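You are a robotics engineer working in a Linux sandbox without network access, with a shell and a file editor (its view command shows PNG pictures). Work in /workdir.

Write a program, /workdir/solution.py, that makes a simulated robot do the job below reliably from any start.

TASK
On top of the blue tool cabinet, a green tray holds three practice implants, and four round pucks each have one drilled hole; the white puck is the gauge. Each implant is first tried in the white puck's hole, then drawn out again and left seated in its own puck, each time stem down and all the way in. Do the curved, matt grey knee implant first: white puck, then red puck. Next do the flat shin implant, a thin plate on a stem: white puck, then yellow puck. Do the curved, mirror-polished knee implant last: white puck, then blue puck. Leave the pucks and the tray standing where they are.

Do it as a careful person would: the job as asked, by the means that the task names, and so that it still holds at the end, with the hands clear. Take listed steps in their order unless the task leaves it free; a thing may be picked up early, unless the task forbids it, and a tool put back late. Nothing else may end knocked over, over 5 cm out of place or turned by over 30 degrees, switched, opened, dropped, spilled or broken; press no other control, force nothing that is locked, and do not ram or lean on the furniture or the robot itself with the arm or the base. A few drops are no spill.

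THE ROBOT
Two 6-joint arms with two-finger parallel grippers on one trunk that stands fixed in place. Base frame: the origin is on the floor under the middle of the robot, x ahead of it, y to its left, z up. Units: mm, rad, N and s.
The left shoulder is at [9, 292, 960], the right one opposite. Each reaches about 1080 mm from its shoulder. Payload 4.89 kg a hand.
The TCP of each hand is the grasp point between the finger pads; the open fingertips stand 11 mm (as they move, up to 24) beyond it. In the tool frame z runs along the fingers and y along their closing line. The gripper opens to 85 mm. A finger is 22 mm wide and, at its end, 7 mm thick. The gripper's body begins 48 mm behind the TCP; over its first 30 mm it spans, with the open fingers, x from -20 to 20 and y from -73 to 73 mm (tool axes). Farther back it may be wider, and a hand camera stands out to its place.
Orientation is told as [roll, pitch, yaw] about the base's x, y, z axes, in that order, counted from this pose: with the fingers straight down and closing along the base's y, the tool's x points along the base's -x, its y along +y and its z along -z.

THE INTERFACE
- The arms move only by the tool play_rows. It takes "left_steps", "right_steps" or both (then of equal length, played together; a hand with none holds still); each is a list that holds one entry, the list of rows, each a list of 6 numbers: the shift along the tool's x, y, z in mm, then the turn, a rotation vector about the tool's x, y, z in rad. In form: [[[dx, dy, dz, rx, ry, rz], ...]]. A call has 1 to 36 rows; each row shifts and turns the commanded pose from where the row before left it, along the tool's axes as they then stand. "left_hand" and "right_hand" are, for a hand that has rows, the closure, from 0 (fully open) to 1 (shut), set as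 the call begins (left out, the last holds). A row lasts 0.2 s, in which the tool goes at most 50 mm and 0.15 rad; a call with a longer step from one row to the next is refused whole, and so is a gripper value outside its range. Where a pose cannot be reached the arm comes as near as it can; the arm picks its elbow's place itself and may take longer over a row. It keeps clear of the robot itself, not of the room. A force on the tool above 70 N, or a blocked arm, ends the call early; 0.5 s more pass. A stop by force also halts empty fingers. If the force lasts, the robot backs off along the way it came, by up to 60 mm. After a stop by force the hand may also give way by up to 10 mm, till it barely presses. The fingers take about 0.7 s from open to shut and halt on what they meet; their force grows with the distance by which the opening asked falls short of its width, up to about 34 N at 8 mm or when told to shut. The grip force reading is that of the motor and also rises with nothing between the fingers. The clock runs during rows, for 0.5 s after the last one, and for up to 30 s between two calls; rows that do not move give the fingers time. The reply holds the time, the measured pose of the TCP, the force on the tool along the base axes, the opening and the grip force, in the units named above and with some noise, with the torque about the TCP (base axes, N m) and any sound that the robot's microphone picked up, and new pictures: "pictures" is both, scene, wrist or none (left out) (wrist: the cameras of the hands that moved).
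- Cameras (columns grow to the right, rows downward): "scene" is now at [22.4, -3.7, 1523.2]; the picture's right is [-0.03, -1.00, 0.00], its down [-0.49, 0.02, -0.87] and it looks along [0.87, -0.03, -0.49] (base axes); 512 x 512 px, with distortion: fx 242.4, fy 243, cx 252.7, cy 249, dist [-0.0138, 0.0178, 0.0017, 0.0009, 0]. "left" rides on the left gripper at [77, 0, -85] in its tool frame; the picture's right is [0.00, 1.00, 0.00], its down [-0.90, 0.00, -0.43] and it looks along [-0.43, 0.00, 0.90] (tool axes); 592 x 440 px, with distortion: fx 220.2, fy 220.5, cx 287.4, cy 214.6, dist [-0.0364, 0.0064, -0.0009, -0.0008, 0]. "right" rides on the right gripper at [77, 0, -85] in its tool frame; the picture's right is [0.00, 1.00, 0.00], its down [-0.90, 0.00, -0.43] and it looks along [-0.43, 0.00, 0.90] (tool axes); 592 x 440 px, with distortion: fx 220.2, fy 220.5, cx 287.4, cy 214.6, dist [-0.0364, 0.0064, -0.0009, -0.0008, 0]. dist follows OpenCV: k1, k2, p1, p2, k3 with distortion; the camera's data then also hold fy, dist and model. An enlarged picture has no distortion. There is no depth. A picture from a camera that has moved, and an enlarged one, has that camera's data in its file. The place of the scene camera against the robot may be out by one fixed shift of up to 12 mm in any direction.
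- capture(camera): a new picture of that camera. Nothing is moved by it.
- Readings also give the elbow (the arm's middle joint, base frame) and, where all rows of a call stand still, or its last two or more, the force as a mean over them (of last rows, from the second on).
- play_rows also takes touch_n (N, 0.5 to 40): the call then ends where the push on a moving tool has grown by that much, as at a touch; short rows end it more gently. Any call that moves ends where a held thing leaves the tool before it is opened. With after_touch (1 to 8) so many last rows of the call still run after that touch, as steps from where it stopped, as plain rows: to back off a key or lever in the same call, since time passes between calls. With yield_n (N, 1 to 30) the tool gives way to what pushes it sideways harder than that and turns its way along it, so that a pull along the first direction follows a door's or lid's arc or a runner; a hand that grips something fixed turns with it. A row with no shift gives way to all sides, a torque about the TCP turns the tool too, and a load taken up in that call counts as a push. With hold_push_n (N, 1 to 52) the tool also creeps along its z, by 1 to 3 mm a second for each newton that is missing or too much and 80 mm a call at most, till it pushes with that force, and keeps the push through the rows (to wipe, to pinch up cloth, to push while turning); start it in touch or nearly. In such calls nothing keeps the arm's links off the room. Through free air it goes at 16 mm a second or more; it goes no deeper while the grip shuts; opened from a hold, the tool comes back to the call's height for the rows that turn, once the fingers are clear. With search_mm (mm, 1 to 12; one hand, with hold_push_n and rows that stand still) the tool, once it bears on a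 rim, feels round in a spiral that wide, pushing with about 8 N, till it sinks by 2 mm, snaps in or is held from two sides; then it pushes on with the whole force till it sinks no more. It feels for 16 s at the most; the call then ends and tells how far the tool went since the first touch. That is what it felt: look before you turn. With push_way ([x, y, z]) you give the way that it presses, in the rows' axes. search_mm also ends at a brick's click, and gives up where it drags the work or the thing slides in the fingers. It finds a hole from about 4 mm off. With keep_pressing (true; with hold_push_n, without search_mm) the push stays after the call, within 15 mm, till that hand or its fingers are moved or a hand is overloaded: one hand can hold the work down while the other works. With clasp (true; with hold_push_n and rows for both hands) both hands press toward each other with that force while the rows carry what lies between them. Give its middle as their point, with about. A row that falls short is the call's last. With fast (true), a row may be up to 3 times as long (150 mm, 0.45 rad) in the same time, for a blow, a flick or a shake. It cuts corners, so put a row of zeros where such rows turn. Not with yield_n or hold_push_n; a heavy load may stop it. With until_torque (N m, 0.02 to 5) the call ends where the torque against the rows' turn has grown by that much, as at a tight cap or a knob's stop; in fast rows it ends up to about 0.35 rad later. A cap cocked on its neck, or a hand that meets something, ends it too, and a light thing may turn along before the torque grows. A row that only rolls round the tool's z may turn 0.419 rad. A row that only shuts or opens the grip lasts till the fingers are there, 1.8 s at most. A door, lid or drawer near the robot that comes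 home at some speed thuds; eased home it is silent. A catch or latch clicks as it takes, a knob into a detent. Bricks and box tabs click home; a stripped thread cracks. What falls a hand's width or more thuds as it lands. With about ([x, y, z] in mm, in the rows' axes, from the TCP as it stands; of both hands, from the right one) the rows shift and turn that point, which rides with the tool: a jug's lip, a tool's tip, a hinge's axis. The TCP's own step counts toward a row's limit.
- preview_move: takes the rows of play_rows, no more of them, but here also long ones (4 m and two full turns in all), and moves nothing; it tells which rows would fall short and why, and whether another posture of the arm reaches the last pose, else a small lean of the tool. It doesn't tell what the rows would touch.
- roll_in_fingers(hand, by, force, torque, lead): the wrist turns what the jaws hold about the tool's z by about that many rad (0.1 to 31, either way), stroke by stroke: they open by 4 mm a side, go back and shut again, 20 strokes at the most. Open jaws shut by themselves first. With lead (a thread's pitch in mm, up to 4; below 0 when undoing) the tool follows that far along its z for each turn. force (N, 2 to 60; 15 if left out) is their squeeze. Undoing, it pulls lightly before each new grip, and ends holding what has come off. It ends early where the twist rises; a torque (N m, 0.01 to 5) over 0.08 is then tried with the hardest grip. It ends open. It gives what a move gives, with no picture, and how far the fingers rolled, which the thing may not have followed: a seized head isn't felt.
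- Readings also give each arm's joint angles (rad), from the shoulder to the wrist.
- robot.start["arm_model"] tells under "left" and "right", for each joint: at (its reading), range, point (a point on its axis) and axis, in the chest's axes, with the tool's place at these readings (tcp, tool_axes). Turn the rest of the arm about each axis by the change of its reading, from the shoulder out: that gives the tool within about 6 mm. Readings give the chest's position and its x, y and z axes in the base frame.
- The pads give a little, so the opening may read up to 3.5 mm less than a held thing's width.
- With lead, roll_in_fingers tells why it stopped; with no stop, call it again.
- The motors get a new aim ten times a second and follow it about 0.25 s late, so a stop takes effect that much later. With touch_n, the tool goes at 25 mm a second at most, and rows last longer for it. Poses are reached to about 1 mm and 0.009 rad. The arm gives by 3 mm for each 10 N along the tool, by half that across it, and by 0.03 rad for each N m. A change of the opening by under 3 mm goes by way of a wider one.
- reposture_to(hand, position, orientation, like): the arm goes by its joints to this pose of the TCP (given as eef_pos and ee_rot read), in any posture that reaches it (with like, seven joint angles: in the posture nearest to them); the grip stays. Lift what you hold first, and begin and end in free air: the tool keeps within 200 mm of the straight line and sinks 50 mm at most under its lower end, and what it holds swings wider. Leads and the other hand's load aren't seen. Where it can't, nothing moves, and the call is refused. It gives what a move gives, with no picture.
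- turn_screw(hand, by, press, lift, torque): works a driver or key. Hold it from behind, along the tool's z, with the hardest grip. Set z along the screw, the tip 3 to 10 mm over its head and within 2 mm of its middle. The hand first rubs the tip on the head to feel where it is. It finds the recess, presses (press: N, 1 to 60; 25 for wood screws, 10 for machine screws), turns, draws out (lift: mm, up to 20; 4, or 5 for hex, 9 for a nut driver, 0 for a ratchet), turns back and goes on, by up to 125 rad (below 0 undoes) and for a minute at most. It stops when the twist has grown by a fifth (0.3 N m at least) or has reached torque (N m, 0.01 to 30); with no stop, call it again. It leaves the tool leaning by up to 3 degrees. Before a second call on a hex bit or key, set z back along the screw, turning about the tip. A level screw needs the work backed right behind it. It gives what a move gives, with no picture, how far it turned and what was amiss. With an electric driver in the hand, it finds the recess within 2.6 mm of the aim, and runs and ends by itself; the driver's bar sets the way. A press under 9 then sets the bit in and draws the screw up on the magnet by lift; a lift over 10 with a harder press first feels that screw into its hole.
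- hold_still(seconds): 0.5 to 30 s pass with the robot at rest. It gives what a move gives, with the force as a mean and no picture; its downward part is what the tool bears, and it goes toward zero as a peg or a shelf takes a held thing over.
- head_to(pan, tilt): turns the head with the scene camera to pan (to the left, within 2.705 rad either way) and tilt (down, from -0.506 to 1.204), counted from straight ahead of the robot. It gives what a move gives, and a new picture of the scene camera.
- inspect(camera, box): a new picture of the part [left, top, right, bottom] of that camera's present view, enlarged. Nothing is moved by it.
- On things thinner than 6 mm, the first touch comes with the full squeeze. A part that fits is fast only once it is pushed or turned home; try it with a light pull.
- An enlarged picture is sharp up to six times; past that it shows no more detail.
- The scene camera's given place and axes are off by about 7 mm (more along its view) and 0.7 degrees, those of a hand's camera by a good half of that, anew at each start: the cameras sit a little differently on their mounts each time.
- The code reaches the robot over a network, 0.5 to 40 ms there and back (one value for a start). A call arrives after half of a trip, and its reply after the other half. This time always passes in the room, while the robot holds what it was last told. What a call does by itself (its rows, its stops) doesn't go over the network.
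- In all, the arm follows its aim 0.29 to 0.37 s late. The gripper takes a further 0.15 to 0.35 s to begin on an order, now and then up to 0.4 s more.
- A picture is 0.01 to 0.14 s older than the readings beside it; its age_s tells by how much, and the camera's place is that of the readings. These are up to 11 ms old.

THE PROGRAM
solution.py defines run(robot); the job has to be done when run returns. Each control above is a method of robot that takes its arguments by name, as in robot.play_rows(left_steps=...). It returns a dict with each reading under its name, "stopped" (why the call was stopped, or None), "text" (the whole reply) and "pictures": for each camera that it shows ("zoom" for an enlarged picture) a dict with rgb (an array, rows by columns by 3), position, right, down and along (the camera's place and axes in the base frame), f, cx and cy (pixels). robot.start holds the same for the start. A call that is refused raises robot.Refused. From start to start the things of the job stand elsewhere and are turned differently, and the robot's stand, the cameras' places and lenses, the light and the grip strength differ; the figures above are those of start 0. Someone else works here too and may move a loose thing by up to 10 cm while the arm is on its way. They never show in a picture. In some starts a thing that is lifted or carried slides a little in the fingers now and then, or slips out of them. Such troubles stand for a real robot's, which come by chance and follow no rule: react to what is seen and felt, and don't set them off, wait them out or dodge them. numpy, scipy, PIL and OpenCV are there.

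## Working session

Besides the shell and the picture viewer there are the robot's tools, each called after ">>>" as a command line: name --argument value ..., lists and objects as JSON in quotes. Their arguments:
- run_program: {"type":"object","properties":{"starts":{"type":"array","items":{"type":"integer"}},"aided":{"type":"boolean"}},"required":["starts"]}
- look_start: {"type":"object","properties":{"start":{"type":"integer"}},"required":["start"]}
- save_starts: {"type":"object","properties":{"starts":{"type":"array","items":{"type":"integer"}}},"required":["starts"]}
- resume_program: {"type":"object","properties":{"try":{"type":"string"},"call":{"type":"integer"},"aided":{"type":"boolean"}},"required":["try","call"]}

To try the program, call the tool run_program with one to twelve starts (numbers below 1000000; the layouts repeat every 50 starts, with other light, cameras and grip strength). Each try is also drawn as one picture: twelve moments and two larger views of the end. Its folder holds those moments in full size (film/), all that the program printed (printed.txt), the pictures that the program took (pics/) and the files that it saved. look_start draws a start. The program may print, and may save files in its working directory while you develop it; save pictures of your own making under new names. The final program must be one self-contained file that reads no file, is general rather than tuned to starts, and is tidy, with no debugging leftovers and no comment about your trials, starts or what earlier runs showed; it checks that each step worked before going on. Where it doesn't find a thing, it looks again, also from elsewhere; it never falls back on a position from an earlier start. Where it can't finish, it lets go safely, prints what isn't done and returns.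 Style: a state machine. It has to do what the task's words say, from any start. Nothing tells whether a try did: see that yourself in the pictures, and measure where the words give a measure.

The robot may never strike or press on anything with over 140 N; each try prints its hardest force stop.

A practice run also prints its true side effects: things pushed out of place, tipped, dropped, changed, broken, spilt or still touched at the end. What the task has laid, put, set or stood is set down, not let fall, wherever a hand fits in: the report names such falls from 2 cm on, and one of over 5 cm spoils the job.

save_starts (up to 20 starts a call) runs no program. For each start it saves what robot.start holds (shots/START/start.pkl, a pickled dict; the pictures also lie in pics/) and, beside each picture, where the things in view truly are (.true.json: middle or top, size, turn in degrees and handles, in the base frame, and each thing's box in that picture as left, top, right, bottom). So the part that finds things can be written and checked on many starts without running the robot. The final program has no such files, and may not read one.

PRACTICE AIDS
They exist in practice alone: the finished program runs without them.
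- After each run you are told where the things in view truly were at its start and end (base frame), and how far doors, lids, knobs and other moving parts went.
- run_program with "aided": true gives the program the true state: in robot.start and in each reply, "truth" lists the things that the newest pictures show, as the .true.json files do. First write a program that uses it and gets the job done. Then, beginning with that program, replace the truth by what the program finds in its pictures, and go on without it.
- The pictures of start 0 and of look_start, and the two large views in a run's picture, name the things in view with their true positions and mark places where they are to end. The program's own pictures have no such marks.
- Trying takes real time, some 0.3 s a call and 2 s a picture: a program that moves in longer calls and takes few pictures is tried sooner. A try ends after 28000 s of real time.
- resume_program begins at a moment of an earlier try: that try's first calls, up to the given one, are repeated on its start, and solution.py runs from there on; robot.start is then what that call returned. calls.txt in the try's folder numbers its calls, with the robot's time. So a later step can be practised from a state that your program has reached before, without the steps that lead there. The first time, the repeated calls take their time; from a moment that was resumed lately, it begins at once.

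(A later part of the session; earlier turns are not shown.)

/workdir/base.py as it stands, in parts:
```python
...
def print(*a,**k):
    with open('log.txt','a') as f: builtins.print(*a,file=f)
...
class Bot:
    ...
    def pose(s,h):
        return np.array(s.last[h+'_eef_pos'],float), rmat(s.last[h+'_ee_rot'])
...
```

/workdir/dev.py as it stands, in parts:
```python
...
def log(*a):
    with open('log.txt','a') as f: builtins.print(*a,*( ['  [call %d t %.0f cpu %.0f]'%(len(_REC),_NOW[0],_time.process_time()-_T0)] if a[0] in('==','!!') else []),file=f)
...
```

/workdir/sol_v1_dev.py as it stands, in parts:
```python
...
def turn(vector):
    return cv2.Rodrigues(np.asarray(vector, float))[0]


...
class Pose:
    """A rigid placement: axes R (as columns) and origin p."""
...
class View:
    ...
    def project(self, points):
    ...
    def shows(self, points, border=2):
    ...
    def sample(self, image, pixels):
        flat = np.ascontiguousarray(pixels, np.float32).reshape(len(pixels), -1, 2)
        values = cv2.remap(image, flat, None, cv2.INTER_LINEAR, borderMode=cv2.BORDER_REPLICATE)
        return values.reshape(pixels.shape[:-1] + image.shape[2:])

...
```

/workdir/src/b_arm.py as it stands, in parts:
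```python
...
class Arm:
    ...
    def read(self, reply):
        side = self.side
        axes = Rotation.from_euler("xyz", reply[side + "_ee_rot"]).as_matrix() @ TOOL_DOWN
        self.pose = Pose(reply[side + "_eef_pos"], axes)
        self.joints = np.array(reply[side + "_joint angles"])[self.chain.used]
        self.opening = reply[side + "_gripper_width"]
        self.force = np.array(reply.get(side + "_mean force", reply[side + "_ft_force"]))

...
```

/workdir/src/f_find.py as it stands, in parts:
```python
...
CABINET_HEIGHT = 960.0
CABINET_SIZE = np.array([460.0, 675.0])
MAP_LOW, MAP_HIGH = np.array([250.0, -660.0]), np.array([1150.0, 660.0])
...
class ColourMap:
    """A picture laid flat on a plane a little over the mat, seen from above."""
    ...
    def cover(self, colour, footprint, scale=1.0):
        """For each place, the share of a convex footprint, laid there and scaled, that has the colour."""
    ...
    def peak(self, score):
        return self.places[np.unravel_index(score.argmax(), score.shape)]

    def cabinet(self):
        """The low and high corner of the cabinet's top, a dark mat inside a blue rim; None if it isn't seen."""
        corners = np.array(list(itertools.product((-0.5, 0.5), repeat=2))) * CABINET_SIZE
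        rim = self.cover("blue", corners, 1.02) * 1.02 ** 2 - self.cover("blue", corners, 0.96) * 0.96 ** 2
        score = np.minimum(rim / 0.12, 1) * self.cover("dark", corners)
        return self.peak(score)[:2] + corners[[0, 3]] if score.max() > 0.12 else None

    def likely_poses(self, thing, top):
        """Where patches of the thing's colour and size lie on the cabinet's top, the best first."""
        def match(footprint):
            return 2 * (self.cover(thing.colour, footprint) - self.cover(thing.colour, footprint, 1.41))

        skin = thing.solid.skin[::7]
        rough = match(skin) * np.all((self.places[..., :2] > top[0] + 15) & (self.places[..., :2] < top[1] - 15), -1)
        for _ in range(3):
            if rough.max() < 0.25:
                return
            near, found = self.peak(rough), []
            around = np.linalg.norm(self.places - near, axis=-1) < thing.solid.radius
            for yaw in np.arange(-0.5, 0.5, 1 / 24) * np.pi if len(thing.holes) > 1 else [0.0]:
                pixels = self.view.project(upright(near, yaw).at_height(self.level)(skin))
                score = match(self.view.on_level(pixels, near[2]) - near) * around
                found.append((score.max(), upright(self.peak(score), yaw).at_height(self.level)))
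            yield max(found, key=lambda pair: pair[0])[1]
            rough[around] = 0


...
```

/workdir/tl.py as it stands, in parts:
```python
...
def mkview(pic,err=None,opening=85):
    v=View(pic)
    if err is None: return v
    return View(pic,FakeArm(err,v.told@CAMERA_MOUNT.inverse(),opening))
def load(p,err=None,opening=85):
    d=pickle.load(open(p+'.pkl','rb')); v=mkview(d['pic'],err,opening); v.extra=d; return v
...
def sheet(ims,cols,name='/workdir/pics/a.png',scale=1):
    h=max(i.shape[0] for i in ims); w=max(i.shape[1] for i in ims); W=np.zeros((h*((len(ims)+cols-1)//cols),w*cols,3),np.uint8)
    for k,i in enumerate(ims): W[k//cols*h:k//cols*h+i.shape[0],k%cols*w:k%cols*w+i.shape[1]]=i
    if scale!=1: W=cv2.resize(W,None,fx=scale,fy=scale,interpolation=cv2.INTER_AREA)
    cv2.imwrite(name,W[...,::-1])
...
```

View /workdir/pics/a.png

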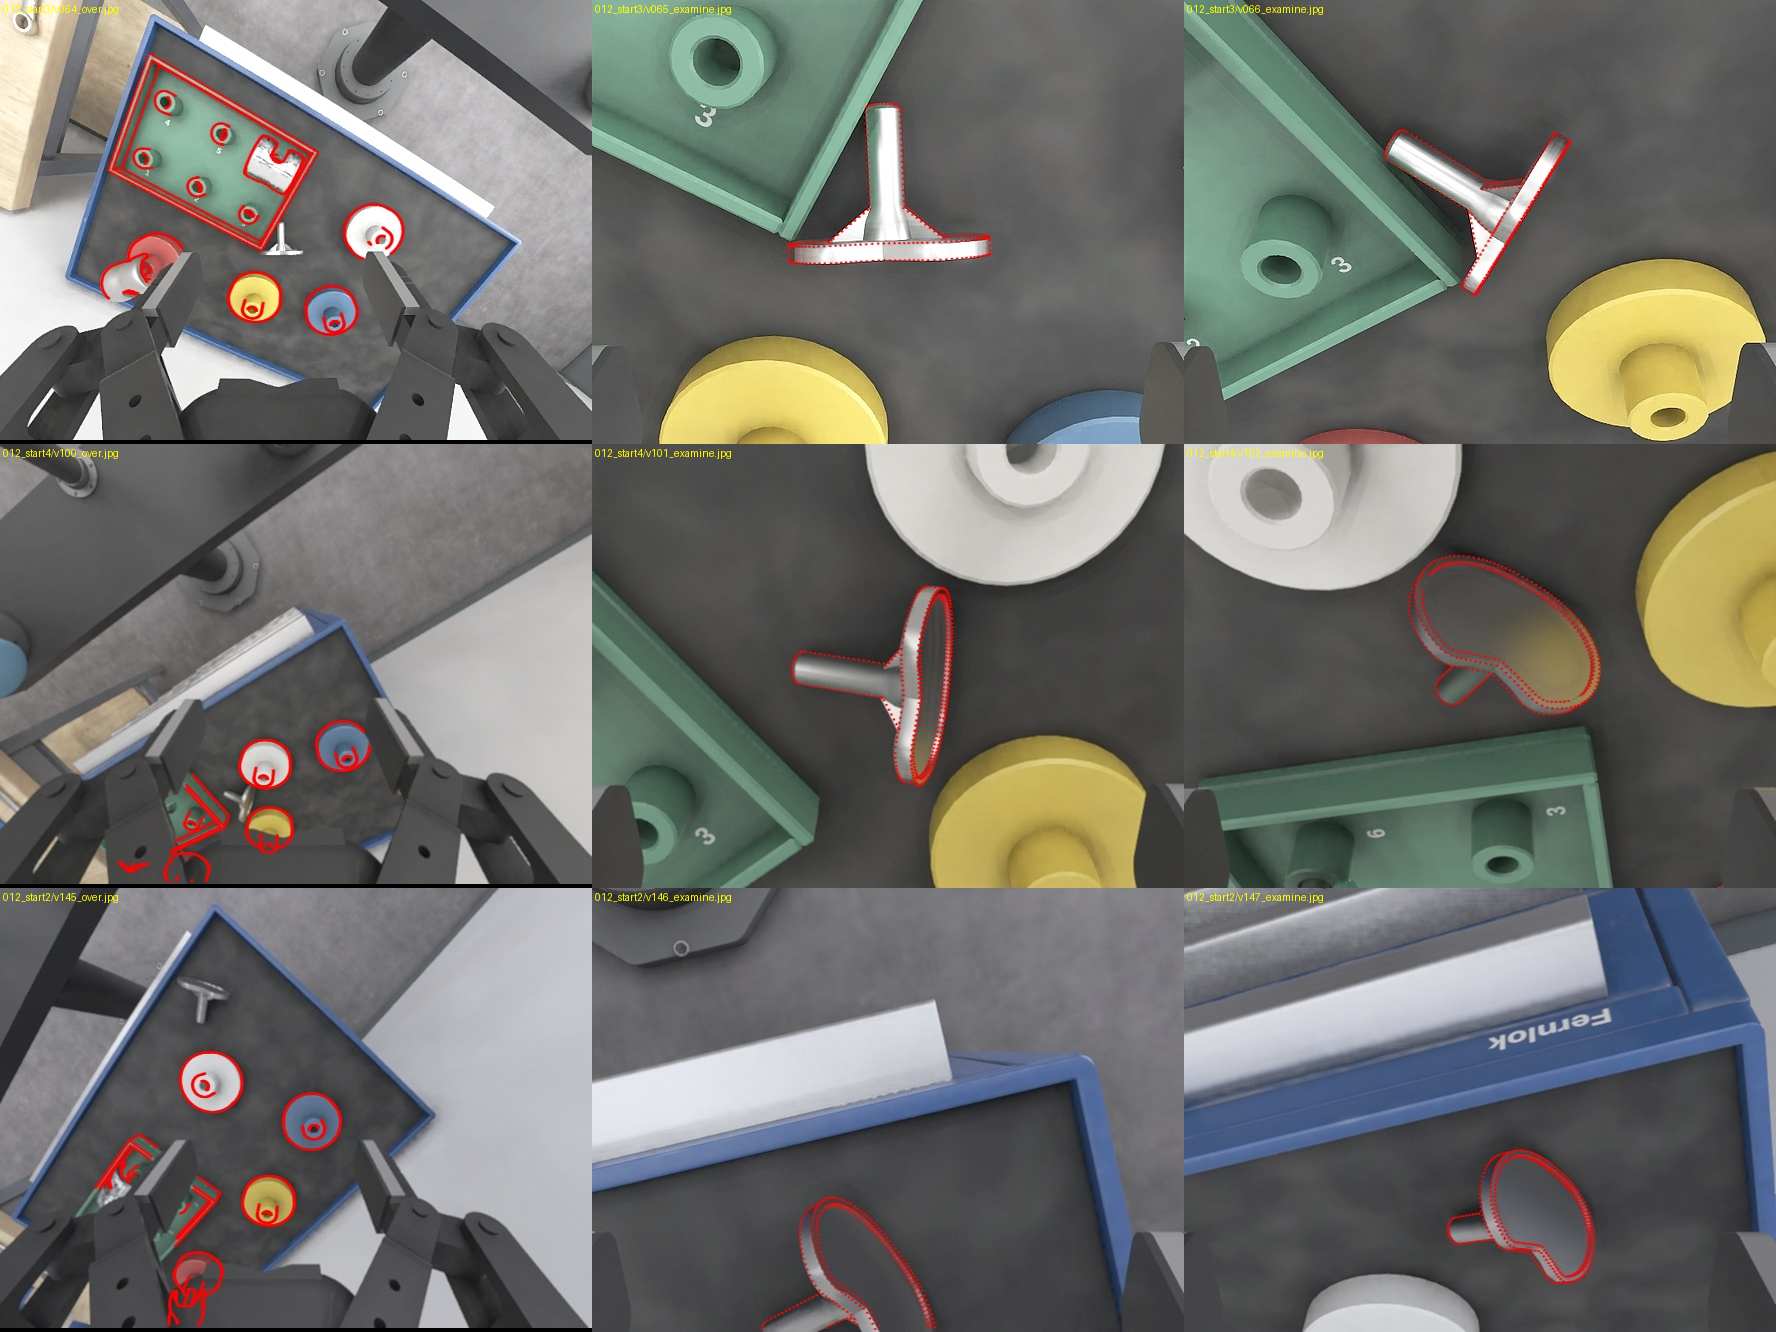

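```bash
cd /workdir; cat > rd.py <<'E'
import sys,pickle,numpy as np
np.set_printoptions(precision=2,suppress=True,linewidth=200)
st,rec=pickle.load(open(sys.argv[1]+'/rec.pkl','rb'))
for i in range(int(sys.argv[2]),min(len(rec),int(sys.argv[3]))):
    n,k,r=rec[i]
    if isinstance(r,str): print(i,n,'REFUSED',r); continue
    print(i,n,{a:(len(b[0]) if 'steps' in a else b) for a,b in k.items()},r.get('time'),(r.get('stopped') or '')[:90])
    for s in ('left','right'):
        if s+'_steps' in k or k.get('hand')==s: print('    ',s,np.array(r[s+'_eef_pos']),np.array(r[s+'_ee_rot']),np.array(r[s+'_joint angles']),r[s+'_gripper_width'])
    if len(sys.argv)>4 and n=='play_rows': print(r['text'][:int(sys.argv[4])])
E
python rd.py runs/012_start2 290 300; python rd.py runs/012_start2 292 295 500 | grep -v "^ \|^2"; grep -n "lay at\|laid\|plan " runs/012_start2/log.txt runs/012_start3/log.txt | grep -v == | cut -c1-200
```

```text
290 play_rows {'left_steps': 6} 715.7 
     left [ 646.6  141.2 1061.5] [ 0.01  1.03 -1.19] [ 0.45  0.97  0.    0.44  0.53  2.19 -0.44] 85.3
291 inspect {'camera': 'left', 'box': [215, 175, 344, 271]} None 
292 play_rows {'left_steps': 19} 719.8 
     left [ 647.6  141.8 1110. ] [ 0.01  1.02 -1.19] [ 0.45  1.11  0.    0.02  0.26  2.19 -0.45] 85.3
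293 play_rows {'right_steps': 1, 'right_hand': 0.21176470588235297} 721.0 
     right [ 330.7 -471.7 1289.2] [-0.01 -0.01  0.01] [-0.69 -0.49  0.    1.54  1.06  1.57 -0.7 ] 66.9
294 play_rows {'right_steps': 20} 725.1 
     right [ 559.1  128.1 1088.3] [ 0.01 -0.7   0.35] [0.73 0.36 0.   1.59 2.62 1.8  0.3 ] 66.9
295 play_rows {'right_steps': 1, 'right_hand': 0.0} 726.3 
     right [ 559.6  127.9 1088.3] [ 0.01 -0.7   0.35] [0.72 0.36 0.   1.59 2.62 1.8  0.3 ] 84.7
296 play_rows {'right_steps': 16} 727.1 
     right [ 560.   127.5 1089.5] [ 0.01 -0.7   0.35] [0.72 0.36 0.   1.59 2.62 1.8  0.29] 84.7
297 play_rows {'right_steps': 12} 730.2 stopped in row 6 (left hand): the force on the tool passed its limit at 78 N (the readings
     right [ 591.6   37.6 1122.8] [-0.   -0.37  0.42] [0.53 0.29 0.   1.42 2.08 1.61 0.1 ] 84.7
298 play_rows {'right_steps': 1, 'right_hand': 0.0} 731.0 
     right [ 592.4   38.9 1122.8] [ 0.01 -0.38  0.4 ] [0.53 0.29 0.   1.42 2.09 1.61 0.12] 84.7
299 play_rows {'right_steps': 15} 734.8 
     right [ 321.5 -465.2 1284.1] [ 0.01 -0.   -0.01] [-0.71 -0.52  0.    1.56  1.04  1.56 -0.7 ] 84.7
time: 719.8
left_eef_pos: [647.6, 141.8, 1110.0]
left_ee_rot: [0.012, 1.024, -1.192]
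left_ft_force: [0.0, 0.2, 0.1]
left_moment: [0.0, 0.0, 0.01]
left_gripper_width: 85.3
left_finger_force: 0.1
left_joint angles: [0.454, 1.114, 0.0, 0.024, 0.262, 2.194, -0.447]
left_elbow: [402.4, 246.9, 1147.0]
left hand out of reach, approached as far as the arm can: row 2 (row 2: joint 3 at its end (1 is at the shoulder); short by 19.0 mm and 0.0 rad)
right_eef_pos: [330.6, -471.6, 1289.2]
right_ee_rot: [-0.0
time: 721.0
left_eef_pos: [647.5, 141.9, 1109.7]
left_ee_rot: [0.011, 1.026, -1.192]
left_ft_force: [-0.1, 0.4, -0.3]
left_mean force: [-0.16, 0.03, -0.13]
left_moment: [0.01, -0.02, 0.01]
left_gripper_width: 85.3
left_finger_force: 0.1
left_joint angles: [0.454, 1.115, 0.0, 0.019, 0.258, 2.194, -0.445]
left_elbow: [400.3, 248.9, 1146.8]
right_eef_pos: [330.7, -471.7, 1289.2]
right_ee_rot: [-0.01, -0.007, 0.012]
right_ft_force: [0.6, -0.8, -0.1]
right_mean force: [0.02, -0.11, -0.17]
right_momen
time: 725.1
left_eef_pos: [647.5, 142.0, 1109.7]
left_ee_rot: [0.012, 1.026, -1.192]
left_ft_force: [-0.3, -0.3, 0.2]
left_moment: [0.03, 0.01, -0.01]
left_gripper_width: 85.3
left_finger_force: 0.0
left_joint angles: [0.454, 1.115, 0.0, 0.019, 0.258, 2.194, -0.445]
left_elbow: [400.3, 248.9, 1146.8]
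right_eef_pos: [559.1, 128.1, 1088.3]
right_ee_rot: [0.01, -0.696, 0.346]
right_ft_force: [0.2, 0.1, 0.5]
right_moment: [-0.02, 0.01, 0.01]
right_gripper_width: 66.9
right_finger_force: 0.1
right_jo
runs/012_start2/log.txt:20:   plan right direct [ 0.6  0.  71.3] [ 0.43  0.   -0.9 ] 60 84 0.0 way [ 0.43 -0.   -0.9 ]
runs/012_start2/log.txt:72:   plan left direct [ 0.  22.1 55.4] [ 0.   -0.78 -0.62] 57 81 1.4 way [ 0.31  0.05 -0.95]
runs/012_start2/log.txt:98:   plan right direct [ 0.6  0.  71.3] [ 0.43  0.   -0.9 ] 60 84 0.0 way [ 0.08  0.43 -0.9 ]
runs/012_start2/log.txt:124:   plan right direct [ 0.4 -3.  55.2] [-0.    0.43 -0.9 ] 43 67 0 way [-0.01  0.44 -0.9 ]
runs/012_start2/log.txt:144:   plan left lay down [-2.6  0.   7.4] [ 0.43 -0.    0.9 ] 12 36 1.0 way [ 0.41 -0.13 -0.9 ]
runs/012_start2/log.txt:156:   lay at [ 544.7   98.5 1012.1] [-0. -0. -1.] [-0.38 -0.92  0.  ]
runs/012_start2/log.txt:158:   laid [4.  1.6 0.3] [ 0.3 -0.7  0.8]
runs/012_start2/log.txt:169:   plan left lay down [-11.    0.    4.1] [ 0.78 -0.    0.63] 12 36 1.4 way [ 0.72 -0.28 -0.63]
runs/012_start2/log.txt:180:   lay at [553.9 254.1 975.8] [-0.38  0.91  0.15] [-0.92 -0.38  0.  ]
runs/012_start2/log.txt:182:   laid [ 1.1  2.8 -0.5] [0.2 0.2 1.9]
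runs/012_start2/log.txt:205:   plan left direct [-2.1  0.  50.2] [ 0.87  0.   -0.5 ] 69 85.0 1.0 way [-0.04 -0.2  -0.98]
runs/012_start2/log.txt:244:   plan right direct [ 0.4  4.7 54. ] [ 0.   -0.68 -0.73] 43 67 0 way [ 0.63  0.25 -0.73]
runs/012_start3/log.txt:20:   plan right direct [ 0.6  0.  71.3] [ 0.43  0.   -0.9 ] 60 84 0.0 way [ 0.43 -0.   -0.9 ]
runs/012_start3/log.txt:45:   plan right direct [ 0.6  0.  71.3] [ 0.43  0.   -0.9 ] 60 84 0.0 way [ 0.33  0.19 -0.92]
runs/012_start3/log.txt:66:   plan left lay down [ 1.4 -5.2  9.9] [-0.22  0.83  0.5 ] 12 36 1.0 way [ 0.51  0.76 -0.4 ]
runs/012_start3/log.txt:77:   lay at [703.9 182.9 989.8] [-0.92 -0.38  0.  ] [-0. -0. -1.]
runs/012_start3/log.txt:79:   laid [0.9 0.5 0.9] [ 0.   0.4 -3.1]
runs/012_start3/log.txt:87:   plan left direct [  0.  -15.1  49.9] [-0.    0.78 -0.62] 57 81 1.0 way [ 0.58  0.24 -0.78]
runs/012_start3/log.txt:113:   plan right direct [ 0.4 -3.  55.2] [-0.    0.43 -0.9 ] 43 67 0 way [-0.01  0.44 -0.9 ]
runs/012_start3/log.txt:136:!! plan no grip takes the shin   [call 136 t 308 cpu 119]
runs/012_start3/log.txt:148:!! plan no grip takes the shin   [call 145 t 338 cpu 132]
runs/012_start3/log.txt:160:!! plan no grip takes the shin   [call 154 t 365 cpu 146]
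runs/012_start3/log.txt:172:!! plan no grip takes the shin   [call 163 t 392 cpu 159]
runs/012_start3/log.txt:184:!! plan no grip takes the shin   [call 172 t 419 cpu 174]
runs/012_start3/log.txt:196:!! plan no grip takes the shin   [call 181 t 447 cpu 188]
runs/012_start3/log.txt:208:!! plan no grip takes the shin   [call 190 t 476 cpu 203]
runs/012_start3/log.txt:220:!! plan no grip takes the shin   [call 199 t 505 cpu 219]
runs/012_start3/log.txt:232:!! plan no grip takes the shin   [call 208 t 534 cpu 234]
runs/012_start3/log.txt:244:!! plan no grip takes the shin   [call 217 t 563 cpu 250]
runs/012_start3/log.txt:256:!! plan no grip takes the shin   [call 226 t 593 cpu 263]
runs/012_start3/log.txt:268:!! plan no grip takes the shin   [call 235 t 620 cpu 275]
```

```bash
cd /workdir; cat >> tl.py <<'E'
import re
def recviews(run,kinds=('capture',)):
    st,rec=pickle.load(open(run+'/rec.pkl','rb')); errs={}
    for l in open(run+'/log.txt'):
        m=re.match(r'\s+calib (\w+) \[(.*?)\] \[(.*?)\] \[(.*?)\]',l)
        if m: errs[m[1]]=Pose([float(v) for v in m[3].split()],turn(np.radians([float(v) for v in m[4].split()])))
    out=[]; w={}
    for i,(n,k,r) in enumerate(rec):
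        if isinstance(r,str): continue
        for s in errs:
            if s+'_gripper_width' in r: w[s]=r[s+'_gripper_width']
        if n in kinds:
            for p in r['pictures'].values():
                p=dict(p,rgb=cv2.imdecode(p['rgb'],1)); s=k.get('camera')
                v=mkview(p,errs.get(s),w.get(s,85)); v.call=i; v.side=s; out.append(v)
    return out
def ortho(v,z,lo,hi,cell):
    x,y=np.meshgrid(np.arange(hi[0],lo[0],-cell),np.arange(hi[1],lo[1],-cell),indexing='ij')
    P=np.stack([x,y,np.full(x.shape,z)],-1); return v.sample(v.rgb,v.project(P))*v.shows(P)[...,None].astype(np.uint8)
E
cat > t4.py <<'E'
from tl import *
vs=recviews('runs/012_start2')
print([(v.call,v.side,v.pose.p.round()) for v in vs])
sheet([ortho(v,975,(420,-400),(1000,400),1.5) for v in vs[3:12]],3)
E
python t4.py; grep -n "top" runs/012_start2/log.txt | head -3; python -c "
import pickle;print(pickle.load(open('runs/012_start2/case025.pkl','rb'))['top'],pickle.load(open('runs/012_start4/'+sorted(f for f in __import__('os').listdir('runs/012_start4') if f.startswith('case'))[0],'rb'))['top'])"; ls shots/2 shots/2/pics 2>/dev/null; python -c "
import json,glob
for s in (2,4,5): print([ (t) for t in json.load(open(glob.glob('shots/%d/**/*scene.true.json'%s,recursive=True)[0])) if 'cabinet' in str(t)][:1])" | cut -c1-600
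```

```text
[(4, 'left', array([ 514.,  258., 1218.])), (14, 'right', array([ 536.,   97., 1217.])), (40, 'right', array([ 556., -121., 1320.])), (54, 'right', array([ 621., -132., 1281.])), (69, 'left', array([ 684.,  304., 1317.])), (84, 'right', array([ 648., -195., 1321.])), (101, 'left', array([ 509.,  163., 1319.])), (172, 'left', array([ 557.,  230., 1316.])), (195, 'left', array([ 489.,  150., 1317.])), (217, 'left', array([ 470.,  308., 1316.])), (231, 'left', array([ 512.,   33., 1275.])), (247, 'left', array([ 684.,  309., 1314.]))]
246:   stopped: the arm fell short [0.2 0.1 0.5]
249:   stopped: stopped in row 6 (left hand): the force on the tool passed its limit at 78 N (the readings are from after the stop) (hand on the other arm); the comma [-3.5 -1.1 -0.9]
250:!! search stopped in row 6 (left hand): the force on the tool passed its limit at 78 N (the readings are from after the stop) (hand on the other arm); the commanded pose is now the measured one   [call 298 t 730 cpu 592]
[[ 452.69988238 -301.95521571]
 [ 912.69988238  373.04478429]] [[ 404.39769742 -397.00222062]
 [ 864.39769742  277.99777938]]
shots/2:
pics
start.pkl

shots/2/pics:
000_left.json
000_left.png
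000_left.true.json
000_right.json
000_right.png
000_right.true.json
000_scene.json
000_scene.png
000_scene.true.json
[]
[]
[]
```

View /workdir/pics/a.png

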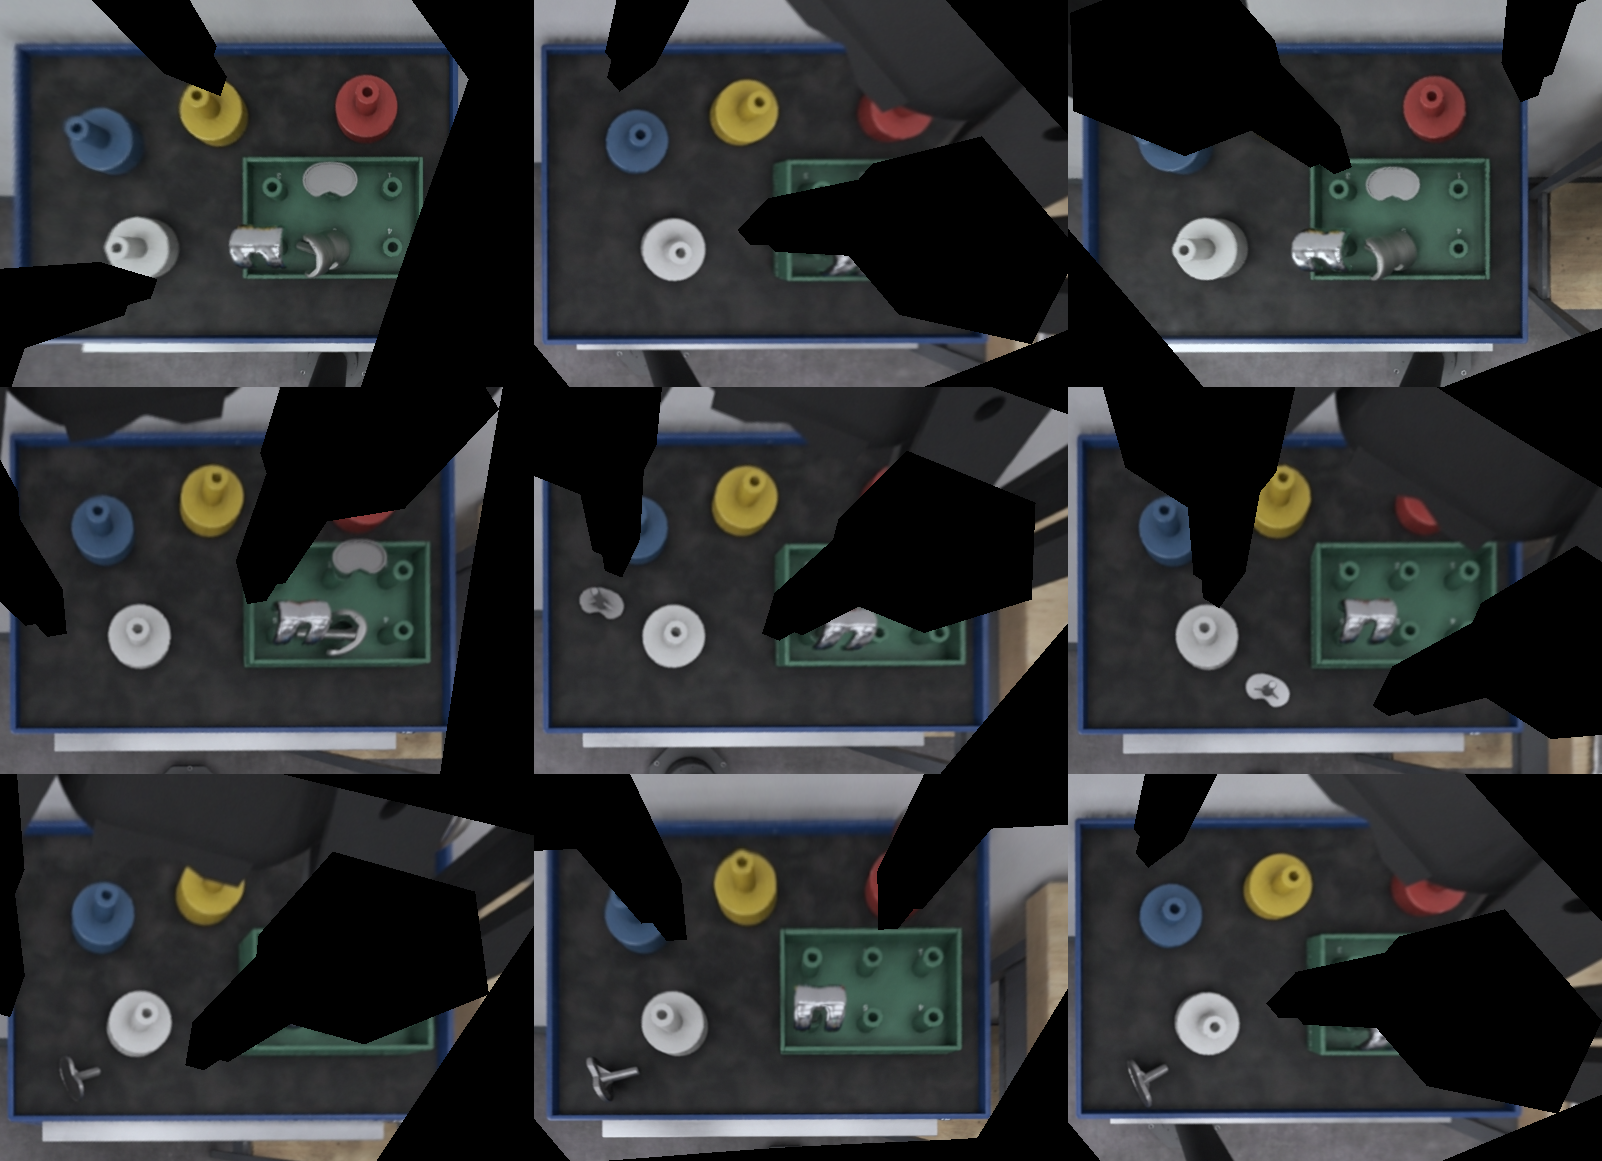

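```bash
cd /workdir; cat > t4.py <<'E'
from tl import *
from scipy.optimize import minimize
for run in ('012_start2','012_start3','012_start4','011_start5'):
    vs=recviews('runs/'+run)
    vs=[v for v in vs if v.pose.p[2]>1260][:8] or vs
    if len(vs)<3: continue
    top=ColourMap(vs[0],960).cabinet()
    def prof(v,z,axis,lo,hi,olo,ohi):
        a=np.arange(lo,hi,0.5); b=np.arange(olo,ohi,4.)
        A,B=np.meshgrid(a,b,indexing='ij'); P=np.stack([A,B,0*A+z] if axis==0 else [B,A,0*A+z],-1)
        hsv=cv2.cvtColor(v.sample(v.rgb,v.project(P)),cv2.COLOR_RGB2HSV).astype(int)
        s=v.shows(P); blue=(abs(hsv[...,0]-110)<12)&(hsv[...,1]>70)
        if s.any(1).mean()<0.9 or s.mean()<.3: return None
        m=(blue&s).sum(1)/np.maximum(s.sum(1),1); i=np.flatnonzero(m>0.5*m.max())
        return (a[i[0]],a[i[-1]]) if m.max()>.5 else None
    print(run,top.round().tolist())
    for v in vs[:5]:
        print(v.pose.p.round(),[prof(v,972,0,top[0,0]-40,top[0,0]+50,top[0,1]+60,top[1,1]-60),prof(v,972,0,top[1,0]-40,top[1,0]+40,top[0,1]+60,top[1,1]-60),prof(v,972,1,top[0,1]-40,top[0,1]+40,top[0,0]+60,top[1,0]-60),prof(v,972,1,top[1,1]-40,top[1,1]+40,top[0,0]+60,top[1,0]-60)])
E
python t4.py | sed 's/np.float64//g' | cut -c1-200
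```

```text
012_start2 [[488.0, -284.0], [948.0, 392.0]]
[ 556. -121. 1320.] [((484.0), (493.5)), ((917.0), (938.5)), ((-288.5), (-274.5)), None]
[ 621. -132. 1281.] [((485.5), (497.0)), ((919.0), (939.5)), None, ((357.5), (382.5))]
[ 684.  304. 1317.] [((484.0), (497.5)), ((920.0), (938.5)), None, ((378.0), (390.0))]
[ 648. -195. 1321.] [((485.0), (496.5)), ((920.5), (939.5)), ((-290.5), (-277.5)), ((358.0), (384.0))]
[ 509.  163. 1319.] [((483.0), (492.0)), ((913.0), (936.5)), ((-288.0), (-264.0)), ((371.5), (388.0))]
012_start3 [[488.0, -398.0], [948.0, 278.0]]
[ 538.   -3. 1317.] [((484.0), (493.0)), ((919.0), (940.0)), None, ((269.5), (286.0))]
[ 594.  204. 1323.] [((482.5), (493.0)), ((918.5), (938.0)), None, ((277.5), (289.5))]
[ 560. -136. 1316.] [((484.0), (493.5)), ((919.0), (940.0)), ((-389.0), (-374.0)), None]
[ 605. -119. 1315.] [((484.5), (495.5)), ((920.5), (940.0)), ((-388.5), (-373.0)), ((265.5), (286.0))]
[ 607. -119. 1316.] [((484.5), (495.5)), ((921.0), (940.5)), ((-389.0), (-373.5)), ((266.0), (286.5))]Traceback (most recent call last):
  File "/workdir/t4.py", line 16, in <module>
    print(run,top.round().tolist())
              ^^^^^^^^^
AttributeError: 'NoneType' object has no attribute 'round'
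```

```bash
cd /workdir; python - <<'E'
import json,glob
for t in json.load(open('shots/5/pics/000_scene.true.json')): print(str(t)[:230])
E
cat > t5.py <<'E'
from tl import *
CABINET_SIZE=np.array([456.,680.])
def cab(self):
    corners = np.array(list(itertools.product((-0.5, 0.5), repeat=2))) * CABINET_SIZE
    inner, edge, outer = (self.cover("blue", corners, scale) * scale ** 2 for scale in (0.96, 1, 1.04))
    score = (edge - inner - 0.5*(outer - edge)) * self.cover("dark", corners)/0.08
    return self.peak(score)[:2] + corners[[0, 3]], score.max()
for s in range(0,30):
    st=pickle.load(open(f'shots/{s}/start.pkl','rb')); o=[]
    for c in ('scene','left','right'):
        p=st['pictures'][c]; v=mkview(p,None if c=='scene' else Pose()); t,sc=cab(ColourMap(v,960)); o+=[t[0].round().astype(int).tolist(),round(float(sc),2)]
    print(s,*o)
for run in ('012_start2','012_start3','012_start4'):
    print([(lambda t,sc:(t[0].round().astype(int).tolist(),round(float(sc),2)))(*cab(ColourMap(v,960))) for v in recviews('runs/'+run)[:8]])
E
python t5.py
```

```text
time_s
things
0 [469, -301] 0.31 [481, -298] 0.19 [475, -292] 0.2
1 [418, -385] 0.25 [418, -397] 0.22 [427, -388] 0.18
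2 [469, -283] 0.28 [472, -295] 0.23 [472, -292] 0.21
3 [490, -379] 0.3 [469, -400] 0.17 [472, -394] 0.2
4 [391, -373] 0.26 [424, -391] 0.2 [430, -394] 0.15
5 [553, -346] 0.32 [520, -346] 0.18 [520, -343] 0.2
6 [418, -349] 0.35 [430, -346] 0.17 [415, -349] 0.17
7 [505, -379] 0.28 [469, -397] 0.16 [472, -385] 0.21
8 [481, -334] 0.34 [463, -346] 0.22 [475, -340] 0.17
9 [439, -376] 0.33 [421, -394] 0.25 [439, -388] 0.27
10 [481, -334] 0.31 [484, -337] 0.21 [475, -340] 0.18
11 [541, -385] 0.37 [514, -397] 0.15 [523, -391] 0.21
12 [427, -331] 0.36 [430, -337] 0.19 [433, -343] 0.13
13 [490, -337] 0.35 [472, -346] 0.22 [478, -346] 0.23
14 [448, -397] 0.43 [418, -391] 0.28 [424, -391] 0.23
15 [433, -340] 0.38 [430, -346] 0.23 [427, -337] 0.21
16 [424, -394] 0.41 [421, -397] 0.22 [433, -385] 0.16
17 [475, -352] 0.32 [466, -343] 0.23 [472, -331] 0.15
18 [493, -334] 0.38 [469, -346] 0.21 [472, -337] 0.24
19 [532, -322] 0.24 [508, -343] 0.13 [505, -328] 0.13
20 [418, -334] 0.4 [424, -343] 0.19 [436, -337] 0.21
21 [478, -343] 0.37 [460, -343] 0.21 [472, -337] 0.22
22 [490, -325] 0.25 [484, -346] 0.2 [475, -340] 0.16
23 [481, -352] 0.26 [472, -340] 0.21 [466, -340] 0.21
24 [529, -310] 0.23 [469, -298] 0.24 [472, -283] 0.24
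25 [505, -388] 0.26 [457, -397] 0.21 [481, -397] 0.27
26 [493, -343] 0.38 [460, -358] 0.2 [481, -343] 0.15
27 [433, -370] 0.28 [418, -397] 0.23 [421, -391] 0.17
28 [418, -343] 0.27 [415, -349] 0.16 [433, -340] 0.14
29 [469, -412] 0.36 [463, -403] 0.25 [472, -388] 0.25
[([484, -292], 0.16), ([487, -298], 0.11), ([487, -286], 0.22), ([481, -304], 0.17), ([487, -292], 0.26), ([487, -289], 0.19), ([484, -286], 0.2), ([484, -292], 0.23)]
[([484, -394], 0.22), ([484, -400], 0.13), ([487, -397], 0.18), ([484, -391], 0.17), ([487, -388], 0.22), ([487, -385], 0.22), ([487, -388], 0.23), ([487, -385], 0.22)]
[([436, -394], 0.19), ([424, -400], 0.13), ([436, -388], 0.16), ([427, -400], 0.19), ([430, -400], 0.16), ([436, -391], 0.23), ([427, -391], 0.09), ([427, -397], 0.19)]
```

```bash
cd /workdir; python - <<'E'
import json,glob
for t in json.load(open('shots/5/pics/000_scene.true.json'))['things']: print(str(t)[:250])
E
python - <<'E'
import re
p='/workdir/src/f_find.py'; s=open(p).read()
s=s.replace("CABINET_SIZE = np.array([460.0, 675.0])","CABINET_SIZE = np.array([456.0, 680.0])")
old=s[s.index('        rim = self.cover("blue", corners, 1.02)'):s.index('    def likely_poses')]
s=s.replace(old,'''        inner, edge, outer = (self.cover("blue", corners, scale) * scale ** 2 for scale in (0.96, 1, 1.04))
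        score = (edge - inner - 0.5 * (outer - edge)) / 0.08 * self.cover("dark", corners)
        return self.peak(score)[:2] + corners[[0, 3]] if score.max() > 0.1 else None

''')
open(p,'w').write(s)
E
```

```text
{'name': 'matt knee implant', 'centre': [628.0, -191.0, 1007.0], 'size': [60.0, 57.0, 78.0], 'yaw': 90.0, 'tilt': 0, 'foot_top_z': [968.0, 1046.0], 'box': [311, 255, 330, 268]}
{'name': 'white puck socket', 'top': [587.0, 186.0, 980.0], 'size': [14.0, 14.0], 'yaw': 1.0}
{'name': 'red puck socket', 'top': [890.0, -61.0, 980.0], 'size': [14.0, 14.0], 'yaw': -145.0}
{'name': 'flat shin implant', 'centre': [714.0, -106.0, 994.0], 'size': [70.0, 43.0, 52.0], 'yaw': 90.0, 'tilt': 0, 'foot_top_z': [968.0, 1020.0], 'box': [288, 244, 305, 254]}
{'name': 'yellow puck socket', 'top': [860.0, 74.0, 980.0], 'size': [14.0, 14.0], 'yaw': 90.0}
{'name': 'polished knee implant', 'centre': [628.0, -21.0, 1007.0], 'size': [60.0, 57.0, 78.0], 'yaw': 90.0, 'tilt': 0, 'foot_top_z': [968.0, 1046.0], 'box': [269, 251, 285, 265]}
{'name': 'blue puck socket', 'top': [840.0, 205.0, 980.0], 'size': [14.0, 14.0], 'yaw': -165.0}
{'name': 'carrier puck', 'centre': [587.0, 186.0, 983.0], 'size': [92.0, 92.0, 46.0], 'yaw': 1.0, 'tilt': 0, 'foot_top_z': [960.0, 1006.0], 'box': [215, 261, 237, 279]}
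{'name': 'socket tray', 'centre': [670.0, -106.0, 977.0], 'size': [260.0, 175.0, 34.0], 'yaw': 90.0, 'tilt': 0, 'foot_top_z': [960.0, 994.0], 'box': [265, 246, 332, 281]}
{'name': 'carrier puck', 'centre': [840.0, 205.0, 983.0], 'size': [92.0, 92.0, 46.0], 'yaw': -165.0, 'tilt': 0, 'foot_top_z': [960.0, 1006.0], 'box': [224, 230, 242, 243]}
```

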